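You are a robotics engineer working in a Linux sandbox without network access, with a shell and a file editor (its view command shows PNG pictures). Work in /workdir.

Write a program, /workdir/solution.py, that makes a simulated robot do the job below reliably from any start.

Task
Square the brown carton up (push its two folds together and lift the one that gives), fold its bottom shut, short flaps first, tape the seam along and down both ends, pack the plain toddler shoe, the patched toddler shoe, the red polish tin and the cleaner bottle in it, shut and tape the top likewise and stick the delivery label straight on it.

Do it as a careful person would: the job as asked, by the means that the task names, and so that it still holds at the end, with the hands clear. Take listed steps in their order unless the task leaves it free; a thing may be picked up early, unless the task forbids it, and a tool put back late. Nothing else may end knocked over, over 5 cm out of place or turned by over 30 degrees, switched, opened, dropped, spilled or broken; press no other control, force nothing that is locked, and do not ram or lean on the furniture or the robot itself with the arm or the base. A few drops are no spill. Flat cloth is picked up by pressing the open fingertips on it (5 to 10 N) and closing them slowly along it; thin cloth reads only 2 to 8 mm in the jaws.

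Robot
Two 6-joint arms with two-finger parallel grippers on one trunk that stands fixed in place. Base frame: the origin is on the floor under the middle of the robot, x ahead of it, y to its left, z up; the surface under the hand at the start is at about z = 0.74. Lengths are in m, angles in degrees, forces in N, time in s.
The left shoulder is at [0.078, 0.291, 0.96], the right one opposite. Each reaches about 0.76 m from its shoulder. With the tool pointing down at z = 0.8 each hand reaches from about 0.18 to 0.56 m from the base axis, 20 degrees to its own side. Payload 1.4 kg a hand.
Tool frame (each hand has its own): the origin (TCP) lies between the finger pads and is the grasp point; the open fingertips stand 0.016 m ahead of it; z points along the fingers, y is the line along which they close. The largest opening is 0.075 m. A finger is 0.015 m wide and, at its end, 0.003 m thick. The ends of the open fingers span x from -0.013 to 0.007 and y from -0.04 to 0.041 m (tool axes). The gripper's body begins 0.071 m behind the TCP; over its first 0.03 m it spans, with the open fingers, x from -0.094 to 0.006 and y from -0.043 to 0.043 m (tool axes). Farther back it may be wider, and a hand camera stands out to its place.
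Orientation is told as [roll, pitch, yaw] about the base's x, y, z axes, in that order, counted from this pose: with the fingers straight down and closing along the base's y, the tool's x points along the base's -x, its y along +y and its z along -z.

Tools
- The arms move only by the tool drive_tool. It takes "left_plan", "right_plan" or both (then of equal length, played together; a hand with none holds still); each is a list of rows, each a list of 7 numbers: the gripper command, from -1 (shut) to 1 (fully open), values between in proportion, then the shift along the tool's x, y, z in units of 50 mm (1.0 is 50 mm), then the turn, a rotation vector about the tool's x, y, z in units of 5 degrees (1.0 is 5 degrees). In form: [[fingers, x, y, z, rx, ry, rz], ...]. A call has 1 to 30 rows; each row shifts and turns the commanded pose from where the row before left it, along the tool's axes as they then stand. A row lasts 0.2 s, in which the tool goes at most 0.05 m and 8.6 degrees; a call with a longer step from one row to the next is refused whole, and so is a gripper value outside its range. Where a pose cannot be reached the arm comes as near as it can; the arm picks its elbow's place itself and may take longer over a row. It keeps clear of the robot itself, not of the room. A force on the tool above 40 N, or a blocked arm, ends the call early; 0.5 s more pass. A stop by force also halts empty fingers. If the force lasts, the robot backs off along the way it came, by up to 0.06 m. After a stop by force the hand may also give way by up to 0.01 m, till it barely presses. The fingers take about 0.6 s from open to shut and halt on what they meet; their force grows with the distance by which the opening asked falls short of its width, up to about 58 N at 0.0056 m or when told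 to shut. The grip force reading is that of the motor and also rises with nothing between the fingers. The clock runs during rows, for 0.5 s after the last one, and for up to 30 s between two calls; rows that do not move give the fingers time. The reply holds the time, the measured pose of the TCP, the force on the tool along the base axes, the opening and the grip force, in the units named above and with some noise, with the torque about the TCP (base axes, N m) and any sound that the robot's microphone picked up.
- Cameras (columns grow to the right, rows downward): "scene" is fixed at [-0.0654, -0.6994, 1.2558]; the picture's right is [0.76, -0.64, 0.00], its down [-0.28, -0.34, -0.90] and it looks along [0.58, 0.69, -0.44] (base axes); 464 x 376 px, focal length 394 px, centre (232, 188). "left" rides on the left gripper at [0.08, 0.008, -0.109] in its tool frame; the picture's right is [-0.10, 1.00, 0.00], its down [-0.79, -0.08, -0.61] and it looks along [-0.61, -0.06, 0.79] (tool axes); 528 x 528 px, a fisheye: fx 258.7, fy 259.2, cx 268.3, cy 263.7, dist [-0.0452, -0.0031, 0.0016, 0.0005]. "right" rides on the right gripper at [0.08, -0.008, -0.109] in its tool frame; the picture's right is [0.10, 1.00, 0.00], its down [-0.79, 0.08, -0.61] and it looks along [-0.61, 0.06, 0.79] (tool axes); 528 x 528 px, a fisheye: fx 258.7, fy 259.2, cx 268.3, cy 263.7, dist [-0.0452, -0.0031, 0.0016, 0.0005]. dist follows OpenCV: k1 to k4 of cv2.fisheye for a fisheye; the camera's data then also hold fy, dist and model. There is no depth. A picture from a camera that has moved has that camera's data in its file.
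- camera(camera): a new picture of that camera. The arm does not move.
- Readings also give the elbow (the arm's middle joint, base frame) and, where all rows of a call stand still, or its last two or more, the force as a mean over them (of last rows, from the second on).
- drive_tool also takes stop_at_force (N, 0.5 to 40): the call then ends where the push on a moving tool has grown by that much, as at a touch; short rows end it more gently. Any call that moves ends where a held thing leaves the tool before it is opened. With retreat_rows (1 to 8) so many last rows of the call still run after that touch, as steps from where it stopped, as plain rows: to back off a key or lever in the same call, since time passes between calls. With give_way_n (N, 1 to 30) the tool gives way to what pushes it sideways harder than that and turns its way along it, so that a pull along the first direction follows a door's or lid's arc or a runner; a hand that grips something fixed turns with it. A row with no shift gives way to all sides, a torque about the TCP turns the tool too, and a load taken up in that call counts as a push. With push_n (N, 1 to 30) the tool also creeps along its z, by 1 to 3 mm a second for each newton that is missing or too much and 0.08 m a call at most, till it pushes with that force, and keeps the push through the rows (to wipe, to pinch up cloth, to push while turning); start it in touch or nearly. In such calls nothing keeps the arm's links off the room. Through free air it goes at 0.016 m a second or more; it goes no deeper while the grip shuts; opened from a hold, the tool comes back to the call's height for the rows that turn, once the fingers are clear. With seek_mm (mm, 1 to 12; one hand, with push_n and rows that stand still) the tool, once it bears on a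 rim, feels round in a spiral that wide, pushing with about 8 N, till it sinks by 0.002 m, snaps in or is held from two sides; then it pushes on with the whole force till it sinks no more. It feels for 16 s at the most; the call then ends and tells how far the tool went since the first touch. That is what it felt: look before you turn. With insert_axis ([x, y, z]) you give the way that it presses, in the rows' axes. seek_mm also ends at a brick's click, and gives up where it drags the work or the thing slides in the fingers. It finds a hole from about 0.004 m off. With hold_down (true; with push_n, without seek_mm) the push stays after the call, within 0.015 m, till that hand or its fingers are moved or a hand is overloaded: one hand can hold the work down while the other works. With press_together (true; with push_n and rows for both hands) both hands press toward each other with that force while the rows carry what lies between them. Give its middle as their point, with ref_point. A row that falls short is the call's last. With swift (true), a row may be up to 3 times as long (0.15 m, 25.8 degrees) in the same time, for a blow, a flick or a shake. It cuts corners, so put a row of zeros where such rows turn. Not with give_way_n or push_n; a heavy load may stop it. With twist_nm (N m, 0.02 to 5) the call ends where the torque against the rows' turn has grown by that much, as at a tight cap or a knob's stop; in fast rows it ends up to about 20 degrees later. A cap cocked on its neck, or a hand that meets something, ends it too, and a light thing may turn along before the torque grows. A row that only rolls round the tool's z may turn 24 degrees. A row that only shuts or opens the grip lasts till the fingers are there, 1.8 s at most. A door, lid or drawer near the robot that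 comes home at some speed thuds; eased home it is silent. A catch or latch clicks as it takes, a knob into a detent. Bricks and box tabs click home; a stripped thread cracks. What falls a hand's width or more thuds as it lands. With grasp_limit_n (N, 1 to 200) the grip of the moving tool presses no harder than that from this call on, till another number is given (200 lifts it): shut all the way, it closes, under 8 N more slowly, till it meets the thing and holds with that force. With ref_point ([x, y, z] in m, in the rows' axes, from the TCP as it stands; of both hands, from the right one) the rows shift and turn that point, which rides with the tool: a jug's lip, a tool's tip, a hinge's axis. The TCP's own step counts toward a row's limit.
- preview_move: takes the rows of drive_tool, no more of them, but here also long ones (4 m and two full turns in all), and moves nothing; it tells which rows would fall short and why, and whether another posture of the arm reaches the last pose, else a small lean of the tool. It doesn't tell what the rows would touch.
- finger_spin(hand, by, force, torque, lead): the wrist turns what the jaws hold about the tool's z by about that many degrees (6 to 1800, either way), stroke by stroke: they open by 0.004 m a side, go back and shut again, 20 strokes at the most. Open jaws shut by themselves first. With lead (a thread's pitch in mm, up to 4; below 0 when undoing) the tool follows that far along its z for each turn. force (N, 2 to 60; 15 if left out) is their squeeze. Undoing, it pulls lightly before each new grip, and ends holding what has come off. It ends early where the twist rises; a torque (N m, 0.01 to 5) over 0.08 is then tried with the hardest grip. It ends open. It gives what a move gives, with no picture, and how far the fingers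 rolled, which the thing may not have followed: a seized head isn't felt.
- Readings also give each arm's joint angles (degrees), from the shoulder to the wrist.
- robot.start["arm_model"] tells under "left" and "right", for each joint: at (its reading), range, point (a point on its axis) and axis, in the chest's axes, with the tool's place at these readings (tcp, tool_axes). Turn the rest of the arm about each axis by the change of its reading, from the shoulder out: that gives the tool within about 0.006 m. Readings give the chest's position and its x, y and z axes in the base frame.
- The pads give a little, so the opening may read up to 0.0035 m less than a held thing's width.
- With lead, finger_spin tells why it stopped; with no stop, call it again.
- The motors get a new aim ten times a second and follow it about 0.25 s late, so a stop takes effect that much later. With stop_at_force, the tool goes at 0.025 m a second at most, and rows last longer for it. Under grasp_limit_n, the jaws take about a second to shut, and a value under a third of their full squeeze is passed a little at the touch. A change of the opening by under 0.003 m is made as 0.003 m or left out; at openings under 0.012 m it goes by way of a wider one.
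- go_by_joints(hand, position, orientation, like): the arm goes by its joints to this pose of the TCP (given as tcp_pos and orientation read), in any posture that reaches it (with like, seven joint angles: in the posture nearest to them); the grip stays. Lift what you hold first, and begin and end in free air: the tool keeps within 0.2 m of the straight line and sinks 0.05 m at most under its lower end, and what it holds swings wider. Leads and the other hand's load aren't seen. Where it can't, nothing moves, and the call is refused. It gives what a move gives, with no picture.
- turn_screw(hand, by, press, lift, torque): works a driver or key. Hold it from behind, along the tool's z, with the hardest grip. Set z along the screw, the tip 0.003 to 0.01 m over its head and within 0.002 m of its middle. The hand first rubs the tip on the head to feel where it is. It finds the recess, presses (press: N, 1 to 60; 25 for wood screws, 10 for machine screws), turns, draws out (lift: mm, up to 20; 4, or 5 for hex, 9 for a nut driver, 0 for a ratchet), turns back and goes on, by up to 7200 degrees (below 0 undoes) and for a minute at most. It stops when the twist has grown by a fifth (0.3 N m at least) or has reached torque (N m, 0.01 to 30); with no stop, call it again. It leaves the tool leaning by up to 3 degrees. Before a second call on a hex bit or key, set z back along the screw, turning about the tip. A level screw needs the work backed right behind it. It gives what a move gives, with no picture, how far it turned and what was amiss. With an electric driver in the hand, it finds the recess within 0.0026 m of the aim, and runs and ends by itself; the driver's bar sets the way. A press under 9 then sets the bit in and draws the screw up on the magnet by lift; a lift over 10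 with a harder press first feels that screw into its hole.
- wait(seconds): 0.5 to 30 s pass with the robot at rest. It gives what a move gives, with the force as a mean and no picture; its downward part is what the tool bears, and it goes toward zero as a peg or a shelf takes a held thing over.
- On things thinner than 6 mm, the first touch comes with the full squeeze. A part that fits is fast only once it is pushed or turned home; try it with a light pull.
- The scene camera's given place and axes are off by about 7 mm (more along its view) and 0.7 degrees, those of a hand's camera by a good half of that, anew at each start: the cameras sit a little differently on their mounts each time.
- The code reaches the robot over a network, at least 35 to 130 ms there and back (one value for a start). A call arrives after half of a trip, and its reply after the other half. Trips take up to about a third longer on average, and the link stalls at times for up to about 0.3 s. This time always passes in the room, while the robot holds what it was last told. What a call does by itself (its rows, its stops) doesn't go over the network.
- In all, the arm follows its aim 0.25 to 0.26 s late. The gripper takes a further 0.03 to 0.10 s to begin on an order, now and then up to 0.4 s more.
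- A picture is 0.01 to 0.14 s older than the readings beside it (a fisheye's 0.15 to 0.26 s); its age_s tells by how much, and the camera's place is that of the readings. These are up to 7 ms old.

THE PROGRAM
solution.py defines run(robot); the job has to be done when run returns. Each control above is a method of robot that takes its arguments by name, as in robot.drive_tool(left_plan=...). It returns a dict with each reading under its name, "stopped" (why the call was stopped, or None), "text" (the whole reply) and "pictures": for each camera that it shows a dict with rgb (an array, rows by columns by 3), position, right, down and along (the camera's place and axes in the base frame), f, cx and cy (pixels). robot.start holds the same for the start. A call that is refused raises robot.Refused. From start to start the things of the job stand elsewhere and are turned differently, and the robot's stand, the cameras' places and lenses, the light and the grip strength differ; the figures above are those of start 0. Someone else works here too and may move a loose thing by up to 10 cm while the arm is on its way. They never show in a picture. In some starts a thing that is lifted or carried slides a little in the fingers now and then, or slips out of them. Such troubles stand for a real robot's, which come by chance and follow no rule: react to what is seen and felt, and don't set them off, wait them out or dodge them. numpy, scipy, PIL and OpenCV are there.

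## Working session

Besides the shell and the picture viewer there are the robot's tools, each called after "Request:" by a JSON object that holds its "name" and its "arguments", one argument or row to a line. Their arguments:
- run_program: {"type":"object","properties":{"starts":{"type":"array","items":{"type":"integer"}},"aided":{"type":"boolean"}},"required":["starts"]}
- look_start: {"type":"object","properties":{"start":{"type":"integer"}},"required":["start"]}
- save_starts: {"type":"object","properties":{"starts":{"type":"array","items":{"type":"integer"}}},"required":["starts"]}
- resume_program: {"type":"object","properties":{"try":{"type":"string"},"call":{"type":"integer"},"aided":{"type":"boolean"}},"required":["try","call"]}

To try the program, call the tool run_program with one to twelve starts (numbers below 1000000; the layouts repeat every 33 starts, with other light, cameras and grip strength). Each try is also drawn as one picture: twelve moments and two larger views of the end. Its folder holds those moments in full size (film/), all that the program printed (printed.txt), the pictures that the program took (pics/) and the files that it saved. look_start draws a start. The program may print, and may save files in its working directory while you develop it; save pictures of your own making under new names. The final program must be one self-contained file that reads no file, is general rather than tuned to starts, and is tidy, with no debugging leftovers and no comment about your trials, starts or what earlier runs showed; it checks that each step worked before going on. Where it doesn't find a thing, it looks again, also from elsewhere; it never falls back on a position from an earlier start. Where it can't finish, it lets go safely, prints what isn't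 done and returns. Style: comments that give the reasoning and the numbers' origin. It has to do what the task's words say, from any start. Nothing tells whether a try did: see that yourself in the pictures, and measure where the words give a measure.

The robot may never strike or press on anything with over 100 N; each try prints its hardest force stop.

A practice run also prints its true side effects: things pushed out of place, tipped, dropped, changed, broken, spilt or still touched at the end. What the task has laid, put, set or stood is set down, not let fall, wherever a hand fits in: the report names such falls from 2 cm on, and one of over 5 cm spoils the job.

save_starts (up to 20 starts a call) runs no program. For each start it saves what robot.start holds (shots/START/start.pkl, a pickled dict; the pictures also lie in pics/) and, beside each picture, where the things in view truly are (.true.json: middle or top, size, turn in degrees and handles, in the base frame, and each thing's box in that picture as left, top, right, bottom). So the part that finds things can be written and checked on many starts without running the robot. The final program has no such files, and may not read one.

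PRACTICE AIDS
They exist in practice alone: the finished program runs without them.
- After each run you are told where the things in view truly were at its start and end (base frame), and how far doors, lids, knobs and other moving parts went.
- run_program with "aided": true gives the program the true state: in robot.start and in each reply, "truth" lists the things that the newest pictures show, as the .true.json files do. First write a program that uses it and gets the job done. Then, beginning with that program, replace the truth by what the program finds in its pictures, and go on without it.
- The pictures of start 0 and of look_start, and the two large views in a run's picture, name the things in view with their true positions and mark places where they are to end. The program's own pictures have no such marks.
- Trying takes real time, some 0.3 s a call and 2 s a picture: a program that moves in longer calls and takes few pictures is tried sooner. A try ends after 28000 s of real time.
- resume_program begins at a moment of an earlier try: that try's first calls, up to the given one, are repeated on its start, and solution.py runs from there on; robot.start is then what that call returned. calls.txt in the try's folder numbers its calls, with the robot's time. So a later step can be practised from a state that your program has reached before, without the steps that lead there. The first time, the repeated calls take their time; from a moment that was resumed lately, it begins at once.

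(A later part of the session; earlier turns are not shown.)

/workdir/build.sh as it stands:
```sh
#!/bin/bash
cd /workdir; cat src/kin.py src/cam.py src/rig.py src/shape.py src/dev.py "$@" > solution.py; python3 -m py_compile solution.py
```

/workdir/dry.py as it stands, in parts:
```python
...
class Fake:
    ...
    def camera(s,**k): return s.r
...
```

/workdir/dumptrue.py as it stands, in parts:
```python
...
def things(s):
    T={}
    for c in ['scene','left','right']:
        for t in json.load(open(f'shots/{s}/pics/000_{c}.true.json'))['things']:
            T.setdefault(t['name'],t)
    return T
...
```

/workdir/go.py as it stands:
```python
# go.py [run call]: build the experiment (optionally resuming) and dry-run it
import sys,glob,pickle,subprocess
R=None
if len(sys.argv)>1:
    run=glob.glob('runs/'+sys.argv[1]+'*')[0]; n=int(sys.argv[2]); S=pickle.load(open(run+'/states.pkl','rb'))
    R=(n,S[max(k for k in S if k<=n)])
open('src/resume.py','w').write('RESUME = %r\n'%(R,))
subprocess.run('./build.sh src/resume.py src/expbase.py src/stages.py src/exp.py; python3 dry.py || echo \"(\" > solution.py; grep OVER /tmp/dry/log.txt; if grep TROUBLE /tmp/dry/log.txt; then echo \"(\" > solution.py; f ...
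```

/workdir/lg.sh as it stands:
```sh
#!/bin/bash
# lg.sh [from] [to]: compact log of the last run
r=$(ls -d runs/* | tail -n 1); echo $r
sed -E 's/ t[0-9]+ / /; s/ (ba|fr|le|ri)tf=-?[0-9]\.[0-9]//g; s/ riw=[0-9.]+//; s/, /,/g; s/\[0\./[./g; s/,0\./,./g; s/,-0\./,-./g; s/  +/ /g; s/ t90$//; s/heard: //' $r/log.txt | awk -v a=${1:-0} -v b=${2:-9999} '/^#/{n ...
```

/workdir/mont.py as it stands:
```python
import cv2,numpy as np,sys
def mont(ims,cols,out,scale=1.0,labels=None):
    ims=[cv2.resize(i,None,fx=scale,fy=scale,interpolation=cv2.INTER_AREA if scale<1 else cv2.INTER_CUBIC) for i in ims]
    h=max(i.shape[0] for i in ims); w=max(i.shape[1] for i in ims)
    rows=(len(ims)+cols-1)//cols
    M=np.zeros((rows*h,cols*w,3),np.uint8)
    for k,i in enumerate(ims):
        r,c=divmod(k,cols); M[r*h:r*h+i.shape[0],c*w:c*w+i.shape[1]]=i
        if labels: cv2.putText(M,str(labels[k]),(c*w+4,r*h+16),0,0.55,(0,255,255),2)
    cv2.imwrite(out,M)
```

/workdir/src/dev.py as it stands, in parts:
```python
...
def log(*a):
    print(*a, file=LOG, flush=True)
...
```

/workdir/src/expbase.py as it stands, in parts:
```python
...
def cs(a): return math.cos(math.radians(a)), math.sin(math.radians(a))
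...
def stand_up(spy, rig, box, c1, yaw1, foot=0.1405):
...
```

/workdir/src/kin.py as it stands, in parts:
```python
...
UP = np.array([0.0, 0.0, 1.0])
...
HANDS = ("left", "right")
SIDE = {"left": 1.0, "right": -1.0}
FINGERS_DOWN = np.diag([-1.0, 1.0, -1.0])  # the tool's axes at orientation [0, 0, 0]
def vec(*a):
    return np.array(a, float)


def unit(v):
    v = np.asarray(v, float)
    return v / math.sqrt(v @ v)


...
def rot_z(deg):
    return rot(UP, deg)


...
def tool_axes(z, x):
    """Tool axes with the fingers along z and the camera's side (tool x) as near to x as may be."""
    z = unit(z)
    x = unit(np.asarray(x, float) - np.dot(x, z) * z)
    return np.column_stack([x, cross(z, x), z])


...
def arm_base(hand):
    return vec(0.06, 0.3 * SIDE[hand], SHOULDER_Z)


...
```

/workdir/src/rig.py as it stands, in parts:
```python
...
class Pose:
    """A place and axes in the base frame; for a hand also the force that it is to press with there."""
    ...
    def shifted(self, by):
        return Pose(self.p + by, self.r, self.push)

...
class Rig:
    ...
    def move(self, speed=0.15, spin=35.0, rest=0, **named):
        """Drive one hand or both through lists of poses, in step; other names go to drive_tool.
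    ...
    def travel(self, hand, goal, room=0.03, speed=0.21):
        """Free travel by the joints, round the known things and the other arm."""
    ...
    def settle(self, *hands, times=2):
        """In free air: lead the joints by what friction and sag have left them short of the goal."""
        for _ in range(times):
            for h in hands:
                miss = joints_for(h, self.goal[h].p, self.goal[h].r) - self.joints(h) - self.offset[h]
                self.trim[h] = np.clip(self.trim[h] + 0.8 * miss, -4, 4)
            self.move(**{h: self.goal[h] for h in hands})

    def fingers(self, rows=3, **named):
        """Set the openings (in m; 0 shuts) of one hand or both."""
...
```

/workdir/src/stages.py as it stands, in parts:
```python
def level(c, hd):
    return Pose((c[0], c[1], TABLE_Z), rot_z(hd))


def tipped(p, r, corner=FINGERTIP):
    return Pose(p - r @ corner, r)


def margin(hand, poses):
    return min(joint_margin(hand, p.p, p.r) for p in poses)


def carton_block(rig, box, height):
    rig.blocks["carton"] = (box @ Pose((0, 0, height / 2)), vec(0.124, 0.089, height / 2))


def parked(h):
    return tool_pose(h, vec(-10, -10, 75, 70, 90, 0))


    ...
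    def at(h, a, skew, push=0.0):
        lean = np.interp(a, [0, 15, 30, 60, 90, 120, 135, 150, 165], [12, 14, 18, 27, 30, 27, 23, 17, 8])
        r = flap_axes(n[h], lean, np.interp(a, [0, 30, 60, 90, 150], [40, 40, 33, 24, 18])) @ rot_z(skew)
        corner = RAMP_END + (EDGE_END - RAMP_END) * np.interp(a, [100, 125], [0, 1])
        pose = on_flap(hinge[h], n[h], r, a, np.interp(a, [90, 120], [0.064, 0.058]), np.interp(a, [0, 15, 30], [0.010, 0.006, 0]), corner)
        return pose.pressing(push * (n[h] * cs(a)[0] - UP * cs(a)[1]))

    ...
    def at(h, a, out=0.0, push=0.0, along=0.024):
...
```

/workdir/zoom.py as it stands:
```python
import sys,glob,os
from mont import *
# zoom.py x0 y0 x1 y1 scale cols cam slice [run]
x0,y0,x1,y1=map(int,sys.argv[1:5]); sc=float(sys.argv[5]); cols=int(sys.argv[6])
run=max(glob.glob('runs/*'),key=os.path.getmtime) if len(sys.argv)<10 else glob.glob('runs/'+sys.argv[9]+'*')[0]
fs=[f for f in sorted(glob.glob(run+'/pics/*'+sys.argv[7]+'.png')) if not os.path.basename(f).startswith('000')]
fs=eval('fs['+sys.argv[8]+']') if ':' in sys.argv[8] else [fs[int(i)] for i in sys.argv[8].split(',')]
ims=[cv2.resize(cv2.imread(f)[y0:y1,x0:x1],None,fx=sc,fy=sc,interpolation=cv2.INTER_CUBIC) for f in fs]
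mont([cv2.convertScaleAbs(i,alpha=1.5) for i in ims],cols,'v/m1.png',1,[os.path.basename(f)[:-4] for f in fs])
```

Request:
{"name": "resume_program", "arguments": {
  "try": "runs/051_start0",
  "call": 174,
  "aided": true
}}

```text
start 0: the program ran to its end; ended at 469 s after 17 calls; force stops 0; side effects: none; picture: runs/057_start0/film.png
truly, at the start (base frame, m): plain toddler shoe middle [0.385, 0.166, 0.761], turned -88.0 degrees; brown carton inside top [0.426, -0.129, 0.828], turned -95.0 degrees; patched toddler shoe middle [0.385, 0.074, 0.761], turned -91.0 degrees; red polish tin middle [0.431, 0.267, 0.752], turned 167.0 degrees; cleaner bottle middle [0.687, 0.007, 0.784], turned 69.0 degrees; delivery label middle [0.565, 0.185, 0.815], turned -90.0 degrees; brown carton left bottom flap middle [0.384, -0.089, 0.749], turned to 0.0 degrees (shut 90.0, open 0.0); brown carton front bottom flap middle [0.377, -0.124, 0.742], turned to 0.0 degrees (shut 90.0, open 0.0); brown carton left wall middle [0.479, -0.098, 0.749], turned to 2.0 degrees (shut 90.0, open 0.0); brown carton back bottom flap middle [0.361, -0.293, 0.752], turned to 0.0 degrees (shut 90.0, open 0.0); brown carton right bottom flap middle [0.362, -0.328, 0.745], turned to -0.0 degrees (shut 90.0, open 0.0); label feeder middle [0.591, 0.185, 0.777], turned -90.0 degrees; brown carton back wall middle [0.459, -0.302, 0.752], turned to 178.0 degrees (shut 90.0, open 0.0); brown carton left top flap middle [0.573, -0.107, 0.749], turned to 0.0 degrees (shut 90.0, open 0.0); brown carton right wall middle [0.456, -0.337, 0.745], turned to 2.0 degrees (shut 90.0, open 0.0); brown carton front top flap middle [0.574, -0.142, 0.742], turned to 0.0 degrees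 (shut 90.0, open 0.0)
truly, at the end (base frame, m): brown carton middle [0.451, -0.153, 0.915], turned -93.0 degrees; plain toddler shoe middle [0.385, 0.166, 0.761], turned -88.0 degrees; patched toddler shoe middle [0.385, 0.074, 0.761], turned -91.0 degrees; red polish tin middle [0.431, 0.267, 0.752], turned 167.0 degrees; cleaner bottle middle [0.687, 0.007, 0.784], turned 69.0 degrees; delivery label middle [0.565, 0.185, 0.815], turned -90.0 degrees; brown carton right wall middle [0.445, -0.272, 0.828], turned to 92.1 degrees (shut 90.0, open 0.0); brown carton right bottom flap middle [0.499, -0.231, 0.83], turned to 89.9 degrees (shut 90.0, open 0.0); brown carton front bottom flap middle [0.506, -0.156, 0.872], turned to 90.2 degrees (shut 90.0, open 0.0); brown carton right top flap middle [0.35, -0.267, 0.829], turned to 0.0 degrees (shut 90.0, open 0.0); brown carton front top flap middle [0.352, -0.149, 0.914], turned to 1.2 degrees (shut 90.0, open 0.0); brown carton back bottom flap middle [0.507, -0.15, 0.785], turned to 89.8 degrees (shut 90.0, open 0.0); brown carton left bottom flap middle [0.505, -0.074, 0.827], turned to 91.7 degrees (shut 90.0, open 0.0); brown carton back wall middle [0.451, -0.147, 0.742], turned to 87.9 degrees (shut 90.0, open 0.0); brown carton back top flap middle [0.352, -0.142, 0.743], turned to 1.1 degrees (shut 90.0, open 0.0); brown carton left wall middle [0.457, -0.028, 0.829], turned to 92.1 degrees (shut 90.0, open 0.0)
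truly, parts that move: brown carton left bottom flap turns from 90 (shut) to 0 (open) degrees: 0 at the start, 0 to 93.5 on the way, 91.7 at the end; brown carton front bottom flap turns from 90 (shut) to 0 (open) degrees: 0 at the start, 0 to 90.2 on the way, 90.2 at the end; brown carton left wall turns from 90 (shut) to 0 (open) degrees: 2 at the start, 2 to 92.1 on the way, 92.1 at the end; brown carton back bottom flap turns from 90 (shut) to 0 (open) degrees: 0 at the start, 0 to 89.9 on the way, 89.8 at the end; brown carton right bottom flap turns from 90 (shut) to 0 (open) degrees: -0 at the start, -0 to 89.9 on the way, 89.9 at the end; brown carton back wall turns from 90 (shut) to 0 (open) degrees: 178 at the start, 87.9 to 178 on the way, 87.9 at the end; brown carton left top flap turns from 90 (shut) to 0 (open) degrees: 0 at the start, 0 to 1.2 on the way, 1.2 at the end; brown carton right wall turns from 90 (shut) to 0 (open) degrees: 2 at the start, 2 to 92.1 on the way, 92.1 at the end
```

```bash
cd /workdir && W=350 X='margins| cam ' ./lg.sh | sed -E 's/ (babf|frbf|lebf|ribf|lew)=[0-9.]+//g'; rm -f v/m1.png; python3 zoom.py 60 40 400 340 0.8 5 scene -5:
```

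```text
runs/057_start0
grip [[25,34,40,39,37,36,37,35,32,29,26,22],[28,36,41,44,49,45,43,44,46,49,51,51]]
#175 L[.296,-.046,.944] F[3,-3,0] o74 e[-2,1,-2] R[.424,-.598,.872] F[0,1,0] o75 e[0,-3,-1] C[.387,-.234,.881] y-40
#176 L[.288,-.147,.972] F[-2,4,-1] o74 e[-1,-1,-1] C[.387,-.234,.881] y-40
#177 R[.497,-.303,.972] F[-6,3,-1] o75 e[-2,-4,2] C[.387,-.234,.881] y-40
#178 L[.297,-.152,.957] F[-3,4,0] o74 e[1,1,-1] R[.488,-.296,.954] F[6,-3,1] o75 e[-3,-4,-1] C[.387,-.234,.881] y-40
#179 L[.297,-.154,.959] F[-3,3,-1] o74 e[2,0,-1] R[.489,-.293,.955] F[-2,0,-1] o75 e[-4,-4,0] C[.387,-.234,.881] y-40
#180 L[.31,-.164,.961] F[-6,6,-1] o75 e[-14,14,-20] R[.477,-.281,.956] F[3,-3,-1] o75 e[18,-15,-5] C[.388,-.234,.882] y-40
#181 L[.33,-.076,1.02] F[0,2,0] o75 e[-7,15,-17] R[.381,-.271,1.017] F[5,-7,1] o75 e[11,-17,-5] C[.326,-.18,.975] y-77 t151
#183 L[.345,-.049,1.017] F[2,4,0] o75 e[1,13,-14] R[.326,-.25,1.019] F[2,-7,0] o75 e[4,-15,-5] C[.306,-.146,.973] y-95 t148
#185 L[.422,-.051,.987] F[-4,7,-1] o75 e[1,13,-12] R[.404,-.252,.989] F[-4,-4,-2] o75 e[4,-17,-5] C[.383,-.148,.952] y-95 t163
#187 L[.485,-.057,.941] F[-5,8,2] o75 e[2,10,-7] R[.468,-.256,.94] F[-4,-6,0] o75 e[4,-20,-4] C[.45,-.154,.917] y-93 t179
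#189 L[.486,-.022,.949] F[5,-3,1] o74 e[1,0,-2] R[.469,-.286,.954] F[-1,0,-1] o75 e[-2,-3,1] C[.451,-.153,.915] y-93 t180
#190 L[.368,.358,1.18] F[1,-1,0] o74 e[1,2,-2] C[.451,-.153,.915] y-93 t180
[('brown carton',[.451,-.153,.915],-93.0,180),('right wall',[.445,-.272,.828],None,None),('back wall',[.451,-.147,.742],None,None),('left wall',[.457,-.028,.829],None,None)]
```

View /workdir/v/m1.png

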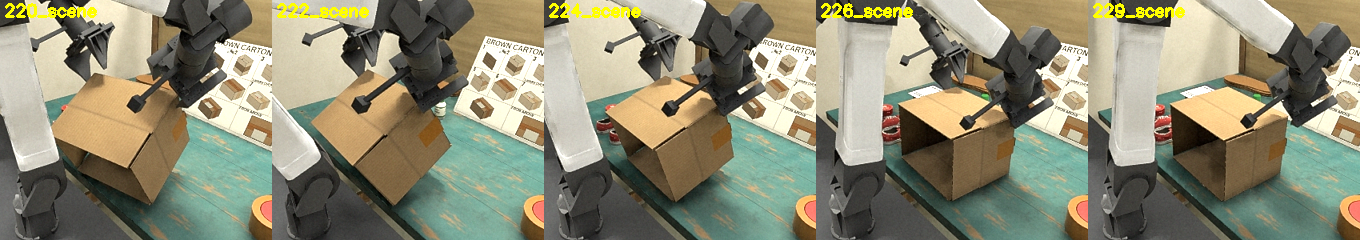

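```bash
cd /workdir
cat lay.py; cat dumptrue.py; cat vlib.py src/cam.py
```

```text
import sys
from vlib import *
from dumptrue import things
res=0.004; x0,x1,y0,y1=0.05,0.85,-0.75,0.45
tiles=[]
for s in range(33):
    T=things(s); acc=None
    ims=[]
    for c in ['scene','left','right']:
        p=load(f'shots/{s}/pics/000_{c}.png'); o=ortho(p,0.74,x0,x1,y0,y1,res); ims.append(o)
    hs=[cv2.cvtColor(o,cv2.COLOR_BGR2HSV) for o in ims]
    teal=np.any([(h[...,0]>70)&(h[...,0]<105)&(h[...,1]>50) for h in hs],axis=0)
    teal=ndimage.binary_opening(teal,iterations=1)
    im=ims[0].copy()//3; im[teal]=(130,130,40)
    px=lambda p:(int((y1-p[1])/res),int((x1-p[0])/res))
    def rect(c,yaw,a,b,col):
        e=vec(*cs(yaw)); f=vec(-e[1],e[0]); c=np.array(c[:2]); cv2.polylines(im,[np.array([px(c+i*a/2*e+j*b/2*f) for i,j in((1,1),(1,-1),(-1,-1),(-1,1))])],True,col,1)
    for n,t in T.items():
        c=t.get('centre',t.get('top'))
        if n=='inside':
            e=vec(*cs(t['yaw'])); f=vec(-e[1],e[0]); rect(np.array(c[:2])+0.049*f+0.085*e,t['yaw'],.41,.281,(0,200,255))
        if 'shoe' in n: rect(c,t['yaw'],.055,.144,(0,0,255))
        if 'tin' in n: cv2.circle(im,px(c),7,(255,0,255),1)
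        if 'bottle' in n: cv2.circle(im,px(c),5,(0,255,0),1)
        if 'label' in n and 'feeder' not in n: rect(c,t['yaw'],.076,.114,(255,255,255))
    for x in (0.2,0.4,0.6): cv2.line(im,px((x,y0)),px((x,y0+0.04)),(255,255,255),1)
    rect((0.43,-0.15),125,.248,.178,(255,255,0))
    cv2.putText(im,str(s),(3,14),0,0.5,(0,255,255),1); tiles.append(im[:200,:300])
while len(tiles)%6: tiles.append(tiles[0]*0)
cv2.imwrite('v/m1.png',np.vstack([np.hstack(tiles[i:i+6]) for i in range(0,len(tiles),6)]))
import json,sys,glob
def things(s):
    T={}
    for c in ['scene','left','right']:
        for t in json.load(open(f'shots/{s}/pics/000_{c}.true.json'))['things']:
            T.setdefault(t['name'],t)
    return T
if __name__=='__main__':
    for s in map(int,sys.argv[1:]):
        print('---',s)
        for n,t in sorted(things(s).items()):
            print(n,{k:v for k,v in t.items() if k not in('name','box')})
import json,cv2,numpy as np
exec(open('/workdir/src/kin.py').read()+open('/workdir/src/cam.py').read())
np.set_printoptions(precision=4,suppress=True,linewidth=170)
def load(path):
    d=json.load(open(path[:-4]+'.json')); d['rgb']=cv2.imread(path)[:,:,::-1].copy(); return Picture(d)
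def ortho(pic,z,x0,x1,y0,y1,res=0.001):
    # x up, y left
    X,Y=np.meshgrid(np.arange(x1,x0,-res),np.arange(y1,y0,-res),indexing='ij')
    px=pic.pixels(np.stack([X,Y,np.full_like(X,z)],-1)).astype('float32')
    return cv2.remap(pic.rgb,px[...,0],px[...,1],cv2.INTER_CUBIC)[:,:,::-1].copy()


class Picture:
    """A picture with its camera's lens and pose: maps between pixels and places."""

    def __init__(self, data):
        self.rgb = np.asarray(data["rgb"])
        self.p = np.array(data["position"], float)
        u, _, vt = np.linalg.svd(np.column_stack([data["right"], data["down"], data["along"]]))
        self.r = u @ vt
        self.f = vec(data["f"], data.get("fy", data["f"]))
        self.c = vec(data["cx"], data["cy"]) - 0.5
        self.k = np.array(data["dist"], float) if data.get("model") == "fisheye" else None

    def _bend(self, t):
        return t * (1 + sum(k * t ** (2 * i + 2) for i, k in enumerate(self.k)))

    def pixels(self, points):
        q = (np.asarray(points, float) - self.p) @ self.r
        if self.k is None:
            return q[..., :2] / np.maximum(q[..., 2:], 1e-6) * self.f + self.c
        out = np.maximum(np.linalg.norm(q[..., :2], axis=-1, keepdims=True), 1e-12)
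        return q[..., :2] / out * self._bend(np.minimum(np.arctan2(out, q[..., 2:]), 1.6)) * self.f + self.c

    def rays(self, pixels):
        q = (np.asarray(pixels, float) - self.c) / self.f
        if self.k is None:
            d = np.concatenate([q, np.ones_like(q[..., :1])], axis=-1)
            return d / np.linalg.norm(d, axis=-1, keepdims=True) @ self.r.T
        out = np.maximum(np.linalg.norm(q, axis=-1, keepdims=True), 1e-12)
        grid = np.linspace(0, 1.6, 400)
        t = np.interp(out, self._bend(grid), grid)
        return np.concatenate([q / out * np.sin(t), np.cos(t)], axis=-1) @ self.r.T

    def on_level(self, pixels, z):
        d = self.rays(pixels)
        return self.p + d * (z - self.p[2]) / np.minimum(d[..., 2:], -1e-3)
```

```bash
cd /workdir && rm -f v/m1.png && python3 lay.py && python3 - <<'E'
from dumptrue import things
import numpy as np
for s in range(33):
    T=things(s); o=[]
    for k,n in (('plain toddler shoe','pl'),('patched toddler shoe','pa'),('red polish tin','tin'),('cleaner bottle','bo'),('delivery label','la'),('brown carton inside','in')):
        t=T.get(k) or T.get(k.split()[-1])
        if t: c=t.get('centre',t.get('top')); o.append('%s %3d %3d%s'%(n,c[0]*100,c[1]*100,'' if n in('tin','bo') else ' %4d'%t['yaw']))
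    print('%2d'%s,' | '.join(o))
E
```

```text
 0 pl  38  16  -88 | pa  38   7  -91 | tin  43  26 | bo  68   0 | la  56  18  -90 | in  42 -12  -95
 1 pl  42  16  142 | pa  38   2  -91 | tin  55   0 | bo  65  -3 | la  64   7  -86 | in  33 -17  -76
 2 pl  32  27   -1 | pa  46  17   80 | tin  45  34 | bo  63  17 | la  57  30  -76 | in  38   0  -95
 3 pl  40  36  168 | pa  33  17  -91 | tin  54  15 | bo  63   5 | la  49  28  -96 | in  31  -5  -62
 4 pl  28  26  -91 | pa  30  18  -95 | tin  27  37 | bo  57  10 | la  45  27 -104 | in  37   0 -112
 5 pl  24  27  169 | pa  33  15  -87 | tin  49   3 | bo  35  26 | la  50  21  -92 | in  26 -10  -75
 6 pl  45  23   72 | pa  36   3  -75 | tin  52   2 | bo  70  -6 | la  66   7 -100 | in  45 -18  -72
 7 pl  29  27  -32 | pa  23   9   64 | tin  56  11 | bo  45  10 | la  43  25 -107 | in  29 -12 -103
 8 pl  43  11   84 | pa  44   0  106 | tin  44  25 | bo  69 -10 | la  64  14  -90 | in  45 -21  -85
 9 pl  45  33   -3 | pa  39  17 -102 | tin  72  22 | bo  55  18 | la  54  32  -83 | in  38  -4  -88
10 pl  37  25   65 | pa  35   8 -116 | tin  59   4 | bo  51   3 | la  57  16  -99 | in  33 -11  -93
11 pl  41  23  -57 | pa  40   7  -87 | tin  70   3 | bo  56  -1 | la  57  15  -68 | in  43 -18 -104
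12 pl  24  17  179 | pa  30   0   94 | tin  49  -1 | bo  34   9 | la  48  12  -68 | in  31 -17  -96
13 pl  33  18   31 | pa  28   2   81 | tin  41  -1 | bo  49   3 | la  49  14  -74 | in  35 -22  -74
14 pl  32  30    6 | pa  35  12  -91 | tin  42  29 | bo  50  38 | la  55  22  -54 | in  36  -4  -93
15 pl  52  19   -6 | pa  42  17    5 | tin  70   2 | bo  73  12 | la  64  24  -81 | in  45 -16  -78
16 pl  37  25   72 | pa  41  11  -85 | tin  59  11 | bo  71   0 | la  51  25  -90 | in  41 -11  -66
17 pl  48  30  -30 | pa  36  10  -89 | tin  62   1 | bo  49  12 | la  66  19  -66 | in  38 -12  -59
18 pl  35  26  -72 | pa  30  12  101 | tin  63  -2 | bo  46  37 | la  52  20  -84 | in  35  -6 -109
19 pl  26  33   79 | pa  26  13   74 | tin  42  12 | bo  61  12 | la  40  26  -75 | in  33  -6 -111
20 pl  34  20  176 | pa  37   6  -80 | tin  52   1 | bo  64   0 | la  56  13  -90 | in  41 -16  -90
21 pl  53  25  151 | pa  43  12  -94 | tin  56  13 | bo  70   0 | la  69  20  -66 | in  43  -7  -77
22 pl  29  20  -66 | pa  38   3  -93 | tin  59   1 | bo  51  25 | la  56  13  -91 | in  39 -16 -106
23 pl  36  18 -121 | pa  33   2  -91 | tin  50   1 | bo  58  -5 | la  51  13  -90 | in  36 -16  -90
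24 pl  25  20  -22 | pa  36  19   11 | tin  44   3 | bo  60   5 | la  51  18  -90 | in  31 -14  -90
25 pl  32  30 -122 | pa  32  13  -92 | tin  46  14 | bo  54   4 | la  47  28  -88 | in  30  -7  -95
26 pl  45  26  113 | pa  44  14 -105 | tin  58  12 | bo  70  14 | la  60  28 -105 | in  44  -7  -96
27 pl  42  31   -2 | pa  46  15   94 | tin  65  13 | bo  71   1 | la  56  28  -57 | in  41  -5  -87
28 pl  36  22 -142 | pa  35   7   74 | tin  50   3 | bo  61   0 | la  56  18  -90 | in  43 -14  -95
29 pl  38  28   82 | pa  37  10  -95 | tin  51   7 | bo  68   1 | la  55  27  -96 | in  43 -15  -74
30 pl  47  31 -102 | pa  46  16  -98 | tin  67   8 | bo  56  39 | la  61  28  -85 | in  44  -5  -74
31 pl  29  23   50 | pa  32   7  -92 | tin  49  -1 | bo  59   7 | la  45  18  -94 | in  26 -15  -71
32 pl  31  21  -81 | pa  34   9  -91 | tin  51   6 | bo  61   1 | la  52  23  -57 | in  42 -15  -93
```

View /workdir/v/m1.png

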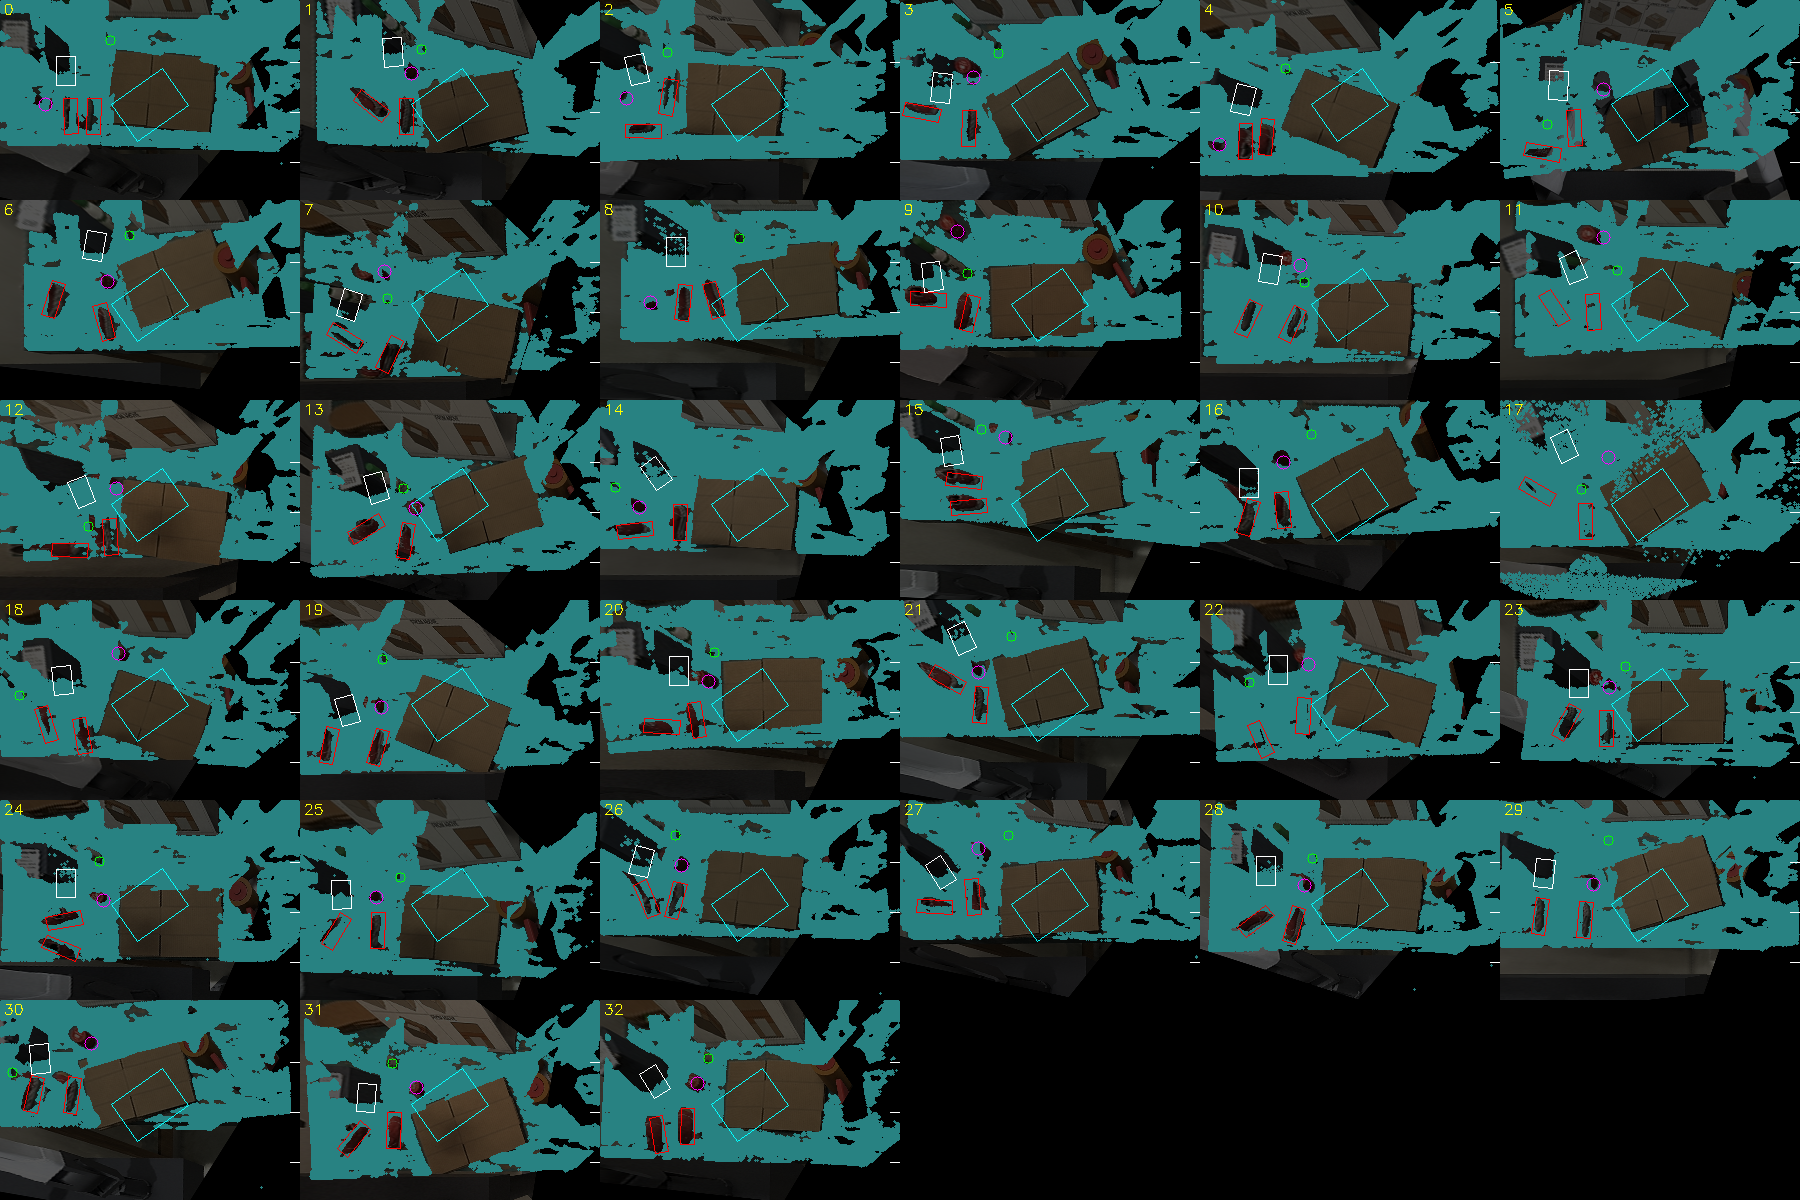

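```bash
cd /workdir && cat >> src/stages.py <<'E'


CAMERA = {h: Pose((0.08, 0.008 * SIDE[h], -0.109), np.column_stack([unit((-0.1 * SIDE[h], 1, 0)), unit((-0.79, -0.08 * SIDE[h], -0.61)), unit((-0.61, -0.06 * SIDE[h], 0.79))])) for h in HANDS}


def view_pose(h, target, dist, down=70, swing=0.0, up_in_picture=12):
    """hand pose whose camera sees the target from dist away, along a ray `down` degrees below the horizontal"""
    out = rot_z(swing) @ unit((target - arm_base(h)) * vec(1, 1, 0))
    ray = out * cs(down)[0] - UP * cs(down)[1]
    pitch = down - 37.6 - up_in_picture + 2 * 37.6 - 37.6 - 37.6 + 37.6
    pitch = down - up_in_picture + 37.6
    r = tool_axes(out * cs(pitch)[0] - UP * cs(pitch)[1], -out * cs(pitch)[1] - UP * cs(pitch)[0])
    return Pose(target - dist * ray - r @ CAMERA[h].p, r)
E
cat > src/exp.py <<'E'
def exp(spy, rig):
    stand_up(spy, rig, Pose((0.451,-0.150,0.829), rot_z(-3)), (0.39,-0.29), 8, foot=0.058)
    spy.camera(camera="scene")
    log([(k,v["centre"],v.get("yaw"),v.get("tilt")) for k,v in spy.now.items() if "wall" in k or "carton" in k])
    carton_block(rig, level((0.39,-0.29),98), 0.2); rig.travel("right", parked("right"))
    for t,d,dn in (((0.385,0.12,0.76),0.22,65),((0.385,0.12,0.76),0.22,35),((0.565,0.185,0.815),0.2,55),((0.565,0.185,0.815),0.2,20),((0.687,0.007,0.78),0.25,35)):
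        rig.travel("left", view_pose("left", vec(*t), d, dn)); spy.camera(camera="left")
E
python3 go.py 057 191
```

```text
dry ok 22
TROUBLE the left hand cannot reach [0.61  0.034 0.868]
```

```bash
cd /workdir && sed -i '/pitch = down - 37.6 - up_in_picture/d' src/stages.py && sed -i 's/0.25,35))/0.3,25))/' src/exp.py && python3 go.py 057 191
```

```text
dry ok 23
```

Request:
{"name": "resume_program", "arguments": {
  "try": "runs/057_start0",
  "call": 191,
  "aided": true
}}

```text
start 0: the program ran to its end; ended at 511 s after 29 calls; force stops 0; side effects: none; picture: runs/058_start0/film.png
truly, at the start (base frame, m): plain toddler shoe middle [0.385, 0.166, 0.761], turned -88.0 degrees; brown carton inside top [0.426, -0.129, 0.828], turned -95.0 degrees; patched toddler shoe middle [0.385, 0.074, 0.761], turned -91.0 degrees; red polish tin middle [0.431, 0.267, 0.752], turned 167.0 degrees; cleaner bottle middle [0.687, 0.007, 0.784], turned 69.0 degrees; delivery label middle [0.565, 0.185, 0.815], turned -90.0 degrees; brown carton left bottom flap middle [0.384, -0.089, 0.749], turned to 0.0 degrees (shut 90.0, open 0.0); brown carton front bottom flap middle [0.377, -0.124, 0.742], turned to 0.0 degrees (shut 90.0, open 0.0); brown carton left wall middle [0.479, -0.098, 0.749], turned to 2.0 degrees (shut 90.0, open 0.0); brown carton back bottom flap middle [0.361, -0.293, 0.752], turned to 0.0 degrees (shut 90.0, open 0.0); brown carton right bottom flap middle [0.362, -0.328, 0.745], turned to -0.0 degrees (shut 90.0, open 0.0); label feeder middle [0.591, 0.185, 0.777], turned -90.0 degrees; brown carton back wall middle [0.459, -0.302, 0.752], turned to 178.0 degrees (shut 90.0, open 0.0); brown carton left top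 flap middle [0.573, -0.107, 0.749], turned to 0.0 degrees (shut 90.0, open 0.0); brown carton right wall middle [0.456, -0.337, 0.745], turned to 2.0 degrees (shut 90.0, open 0.0); brown carton front top flap middle [0.574, -0.142, 0.742], turned to 0.0 degrees (shut 90.0, open 0.0)
truly, at the end (base frame, m): brown carton middle [0.491, -0.279, 0.797], turned -81.0 degrees; plain toddler shoe middle [0.385, 0.166, 0.761], turned -88.0 degrees; brown carton inside top [0.405, -0.293, 0.748], turned -81.0 degrees; patched toddler shoe middle [0.385, 0.074, 0.761], turned -91.0 degrees; red polish tin middle [0.431, 0.267, 0.752], turned 167.0 degrees; cleaner bottle middle [0.687, 0.007, 0.784], turned 69.0 degrees; delivery label middle [0.565, 0.185, 0.815], turned -90.0 degrees; label feeder middle [0.591, 0.185, 0.777], turned -90.0 degrees; brown carton back top flap middle [0.319, -0.3, 0.897], turned to 1.0 degrees (shut 90.0, open 0.0); brown carton left top flap middle [0.386, -0.17, 0.893], turned to 1.2 degrees (shut 90.0, open 0.0); brown carton right top flap middle [0.424, -0.41, 0.893], turned to 0.0 degrees (shut 90.0, open 0.0); brown carton left wall middle [0.385, -0.169, 0.798], turned to 92.1 degrees (shut 90.0, open 0.0); brown carton front top flap middle [0.491, -0.279, 0.896], turned to 0.0 degrees (shut 90.0, open 0.0); brown carton left bottom flap middle [0.39, -0.212, 0.746], turned to 89.9 degrees (shut 90.0, open 0.0); brown carton back wall middle [0.318, -0.3, 0.798], turned to 87.9 degrees (shut 90.0, open 0.0); bundle of soles middle [0.886, 0.24, 0.752], turned 5.0 degrees
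truly, parts that move: brown carton left bottom flap turns from 90 (shut) to 0 (open) degrees: 0 at the start, 0 to 93.5 on the way, 89.9 at the end; brown carton front bottom flap turns from 90 (shut) to 0 (open) degrees: 0 at the start, 0 to 90.2 on the way, 90.1 at the end; brown carton left wall turns from 90 (shut) to 0 (open) degrees: 2 at the start, 2 to 92.1 on the way, 92.1 at the end; brown carton back bottom flap turns from 90 (shut) to 0 (open) degrees: 0 at the start, 0 to 89.9 on the way, 89.8 at the end; brown carton right bottom flap turns from 90 (shut) to 0 (open) degrees: -0 at the start, -0 to 89.9 on the way, 89.9 at the end; brown carton back wall turns from 90 (shut) to 0 (open) degrees: 178 at the start, 87.9 to 178 on the way, 87.9 at the end; brown carton left top flap turns from 90 (shut) to 0 (open) degrees: 0 at the start, 0 to 1.2 on the way, 1.2 at the end; brown carton right wall turns from 90 (shut) to 0 (open) degrees: 2 at the start, 2 to 92.1 on the way, 92.1 at the end
```

```bash
cd /workdir && W=350 X='margins| cam ' ./lg.sh | sed -E 's/ (babf|frbf|lebf|ribf|lew)=[0-9.]+//g'; rm -f v/m1.png; python3 zoom.py 114 40 414 340 1.6 3 left -5:
```

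```text
runs/058_start0
#192 R[.469,-.286,.954] F[1,1,0] o50 e[-2,-3,1] C[.451,-.153,.915] y-93 t180
#193 R[.28,-.132,.925] F[2,-3,1] o50 e[-3,-4,1] C[.451,-.153,.915] y-93 t180
#194 R[.283,-.129,.925] F[-1,0,2] o50 e[-2,-3,1] C[.451,-.153,.915] y-93 t180
#195 R[.328,-.138,.92] F[-2,0,2] o50 e[-2,-4,4] C[.451,-.153,.915] y-93 t180
#196 R[.329,-.139,.926] F[-2,3,4] o3 e[-1,-4,10] frtf=-10.7 C[.451,-.156,.915] y-94 t180
#197 R[.36,-.139,.964] F[0,-3,-1] o2 e[-3,-3,3] C[.476,-.154,.924] y-92 t163
#198 R[.392,-.176,.998] F[0,-1,-3] o2 e[-3,-4,0] C[.489,-.185,.921] y-90 t142
#199 R[.395,-.231,1.014] F[0,-1,-3] o2 e[-4,-4,0] C[.473,-.235,.918] y-86 t130
#200 R[.38,-.277,1.016] F[-1,0,-2] o2 e[-4,-1,0] C[.446,-.276,.911] y-82 t123
#201 R[.354,-.293,1.014] F[2,1,0] o2 e[-6,-2,-2] C[.424,-.289,.911] y-81 t126
#202 R[.363,-.293,.997] F[0,1,0] o2 e[-6,-3,-1] C[.431,-.29,.893] y-81 t124
#203 R[.417,-.284,.98] F[-4,-1,-2] o2 e[-3,-1,2] C[.471,-.282,.87] y-81 t117
#204 R[.417,-.284,.981] F[-1,-1,0] o13 e[-3,0,2] C[.475,-.282,.864] y-81 t115
#205 R[.458,-.28,.957] F[-4,0,-1] o13 e[1,-2,3] C[.494,-.28,.835] y-81 t103
#206 R[.489,-.275,.927] F[-5,0,-1] o13 e[-2,-2,2] C[.491,-.279,.797] y-81
#207 R[.489,-.275,.926] F[-2,-1,0] o40 e[-2,-2,2] C[.491,-.279,.797] y-81
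#208 R[.476,-.271,.972] F[3,1,-1] o40 e[-2,-3,0] C[.491,-.279,.797] y-81
[('brown carton',[.491,-.279,.797],-81.0,90),('left wall',[.385,-.169,.798],None,None),('right wall',[.423,-.41,.798],None,None),('back wall',[.318,-.3,.798],None,None)]
#210 R[.372,-.354,1.184] F[-1,1,-5] o40 e[0,-4,0] C[.491,-.279,.797] y-81
#211 L[.376,.12,.852] F[0,0,2] o74 e[1,1,1] C[.491,-.279,.797] y-81
#213 L[.337,.14,.833] F[3,-2,-1] o74 e[0,1,-1] C[.491,-.279,.797] y-81
#215 L[.555,.181,.887] F[-5,1,0] o74 e[4,-1,0] C[.491,-.279,.797] y-81
#217 L[.518,.191,.866] F[4,-2,-1] o74 e[3,0,-1] C[.491,-.279,.797] y-81
#219 L[.566,.058,.878] F[-6,4,0] o74 e[4,-1,0] C[.491,-.279,.797] y-81
```

View /workdir/v/m1.png

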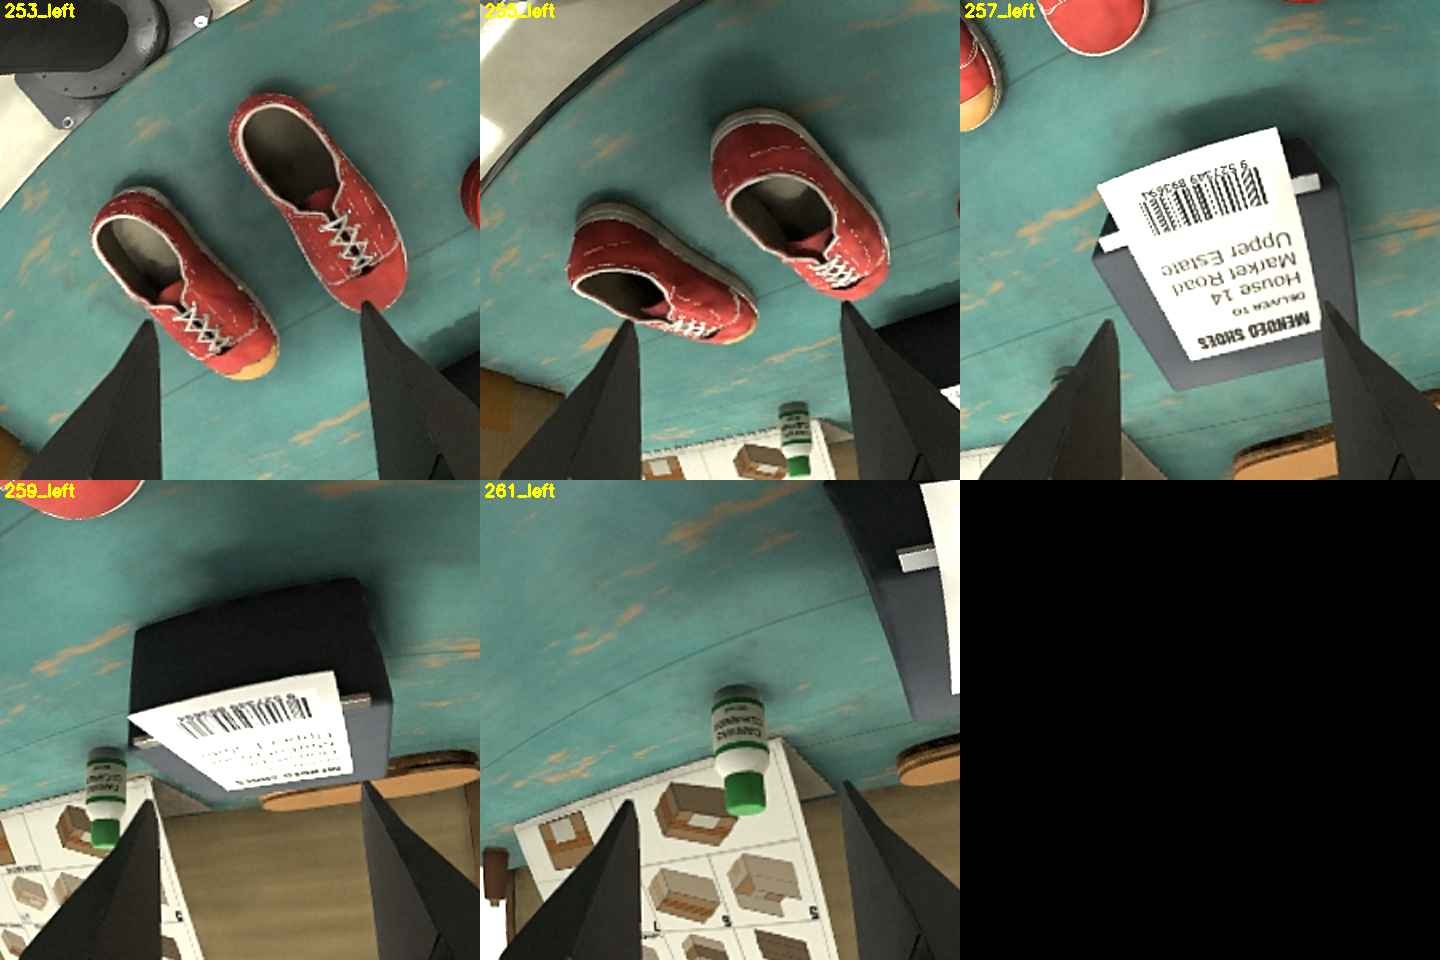

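```bash
cd /workdir
cat > src/exp.py <<'E'
def exp(spy, rig):
    def show(n):
        t = spy.truth[n]; log("   ", n, t["centre"], t.get("yaw"), t.get("tilt"))
    S = Pose((0.385,0.166,0.74), rot_z(2))
    G = S @ Pose((-0.03, 0.02, 0.034), FINGERS_DOWN)
    rig.fingers(left=0.03)
    rig.travel("left", G.shifted(0.06*UP)); rig.settle("left", times=1)
    rig.move(speed=0.02, stop_at_force=10, left=G); spy.camera(camera="left")
    rig.fingers(left=0, grasp_limit_n=20, rows=6); show("plain toddler shoe")
    rig.move(speed=0.05, rest=5, left=G.shifted(0.05*UP)); show("plain toddler shoe"); spy.camera(camera="left"); spy.camera(camera="scene")
    rig.move(speed=0.05, left=G); rig.fingers(left=0.03); rig.move(speed=0.05, left=G.shifted(0.06*UP)); show("plain toddler shoe")
    L = Pose((0.565,0.185,0.815), rot_z(0))
    for pitch in (10,20,30):
        for cam in (1,-1):
            G = L @ Pose((-0.057+0.004,0,0), tool_axes(vec(cs(pitch)[0],0,-cs(pitch)[1]), vec(0,cam,0))); log(pitch, cam, margin("left",[G, Pose(G.at((0,0,-0.04)),G.r)]))
    pitch=12; G = L @ tipped(vec(-0.057+0.018,0,0), tool_axes(vec(cs(pitch)[0],0,-cs(pitch)[1]), vec(0,-1,0)))
    rig.blocks["goods"] = (Pose((0.39,0.15,0.76)), vec(0.08,0.15,0.022)); rig.blocks["feeder"] = (Pose((0.58,0.185,0.777)), vec(0.07,0.055,0.04))
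    rig.fingers(left=0.024); rig.travel("left", G.shifted(vec(-0.04,0,0))); rig.settle("left"); spy.camera(camera="left")
    rig.move(speed=0.04, left=G); rig.settle("left", times=1); spy.camera(camera="left"); rig.fingers(left=0, rows=6); spy.camera(camera="left"); show("delivery label")
    for d in ((-0.02,0,0.005),(-0.05,0,0.015),(-0.10,0,0.05)):
        rig.move(speed=0.03, rest=2, left=G.shifted(vec(*d))); show("delivery label"); show("label feeder"); spy.camera(camera="left")
E
python3 go.py 058 220; grep -E '^[123]0 ' /tmp/dry/log.txt
```

```text
dry ok 10
TROUBLE the left hand finds no free way to [0.47  0.181 0.818]
10 1 -5.8914612262170465
10 -1 -16.8819450767449
20 1 17.881214552109924
20 -1 7.3225494599874
30 1 35.25997916056335
30 -1 20.600109765712034
```

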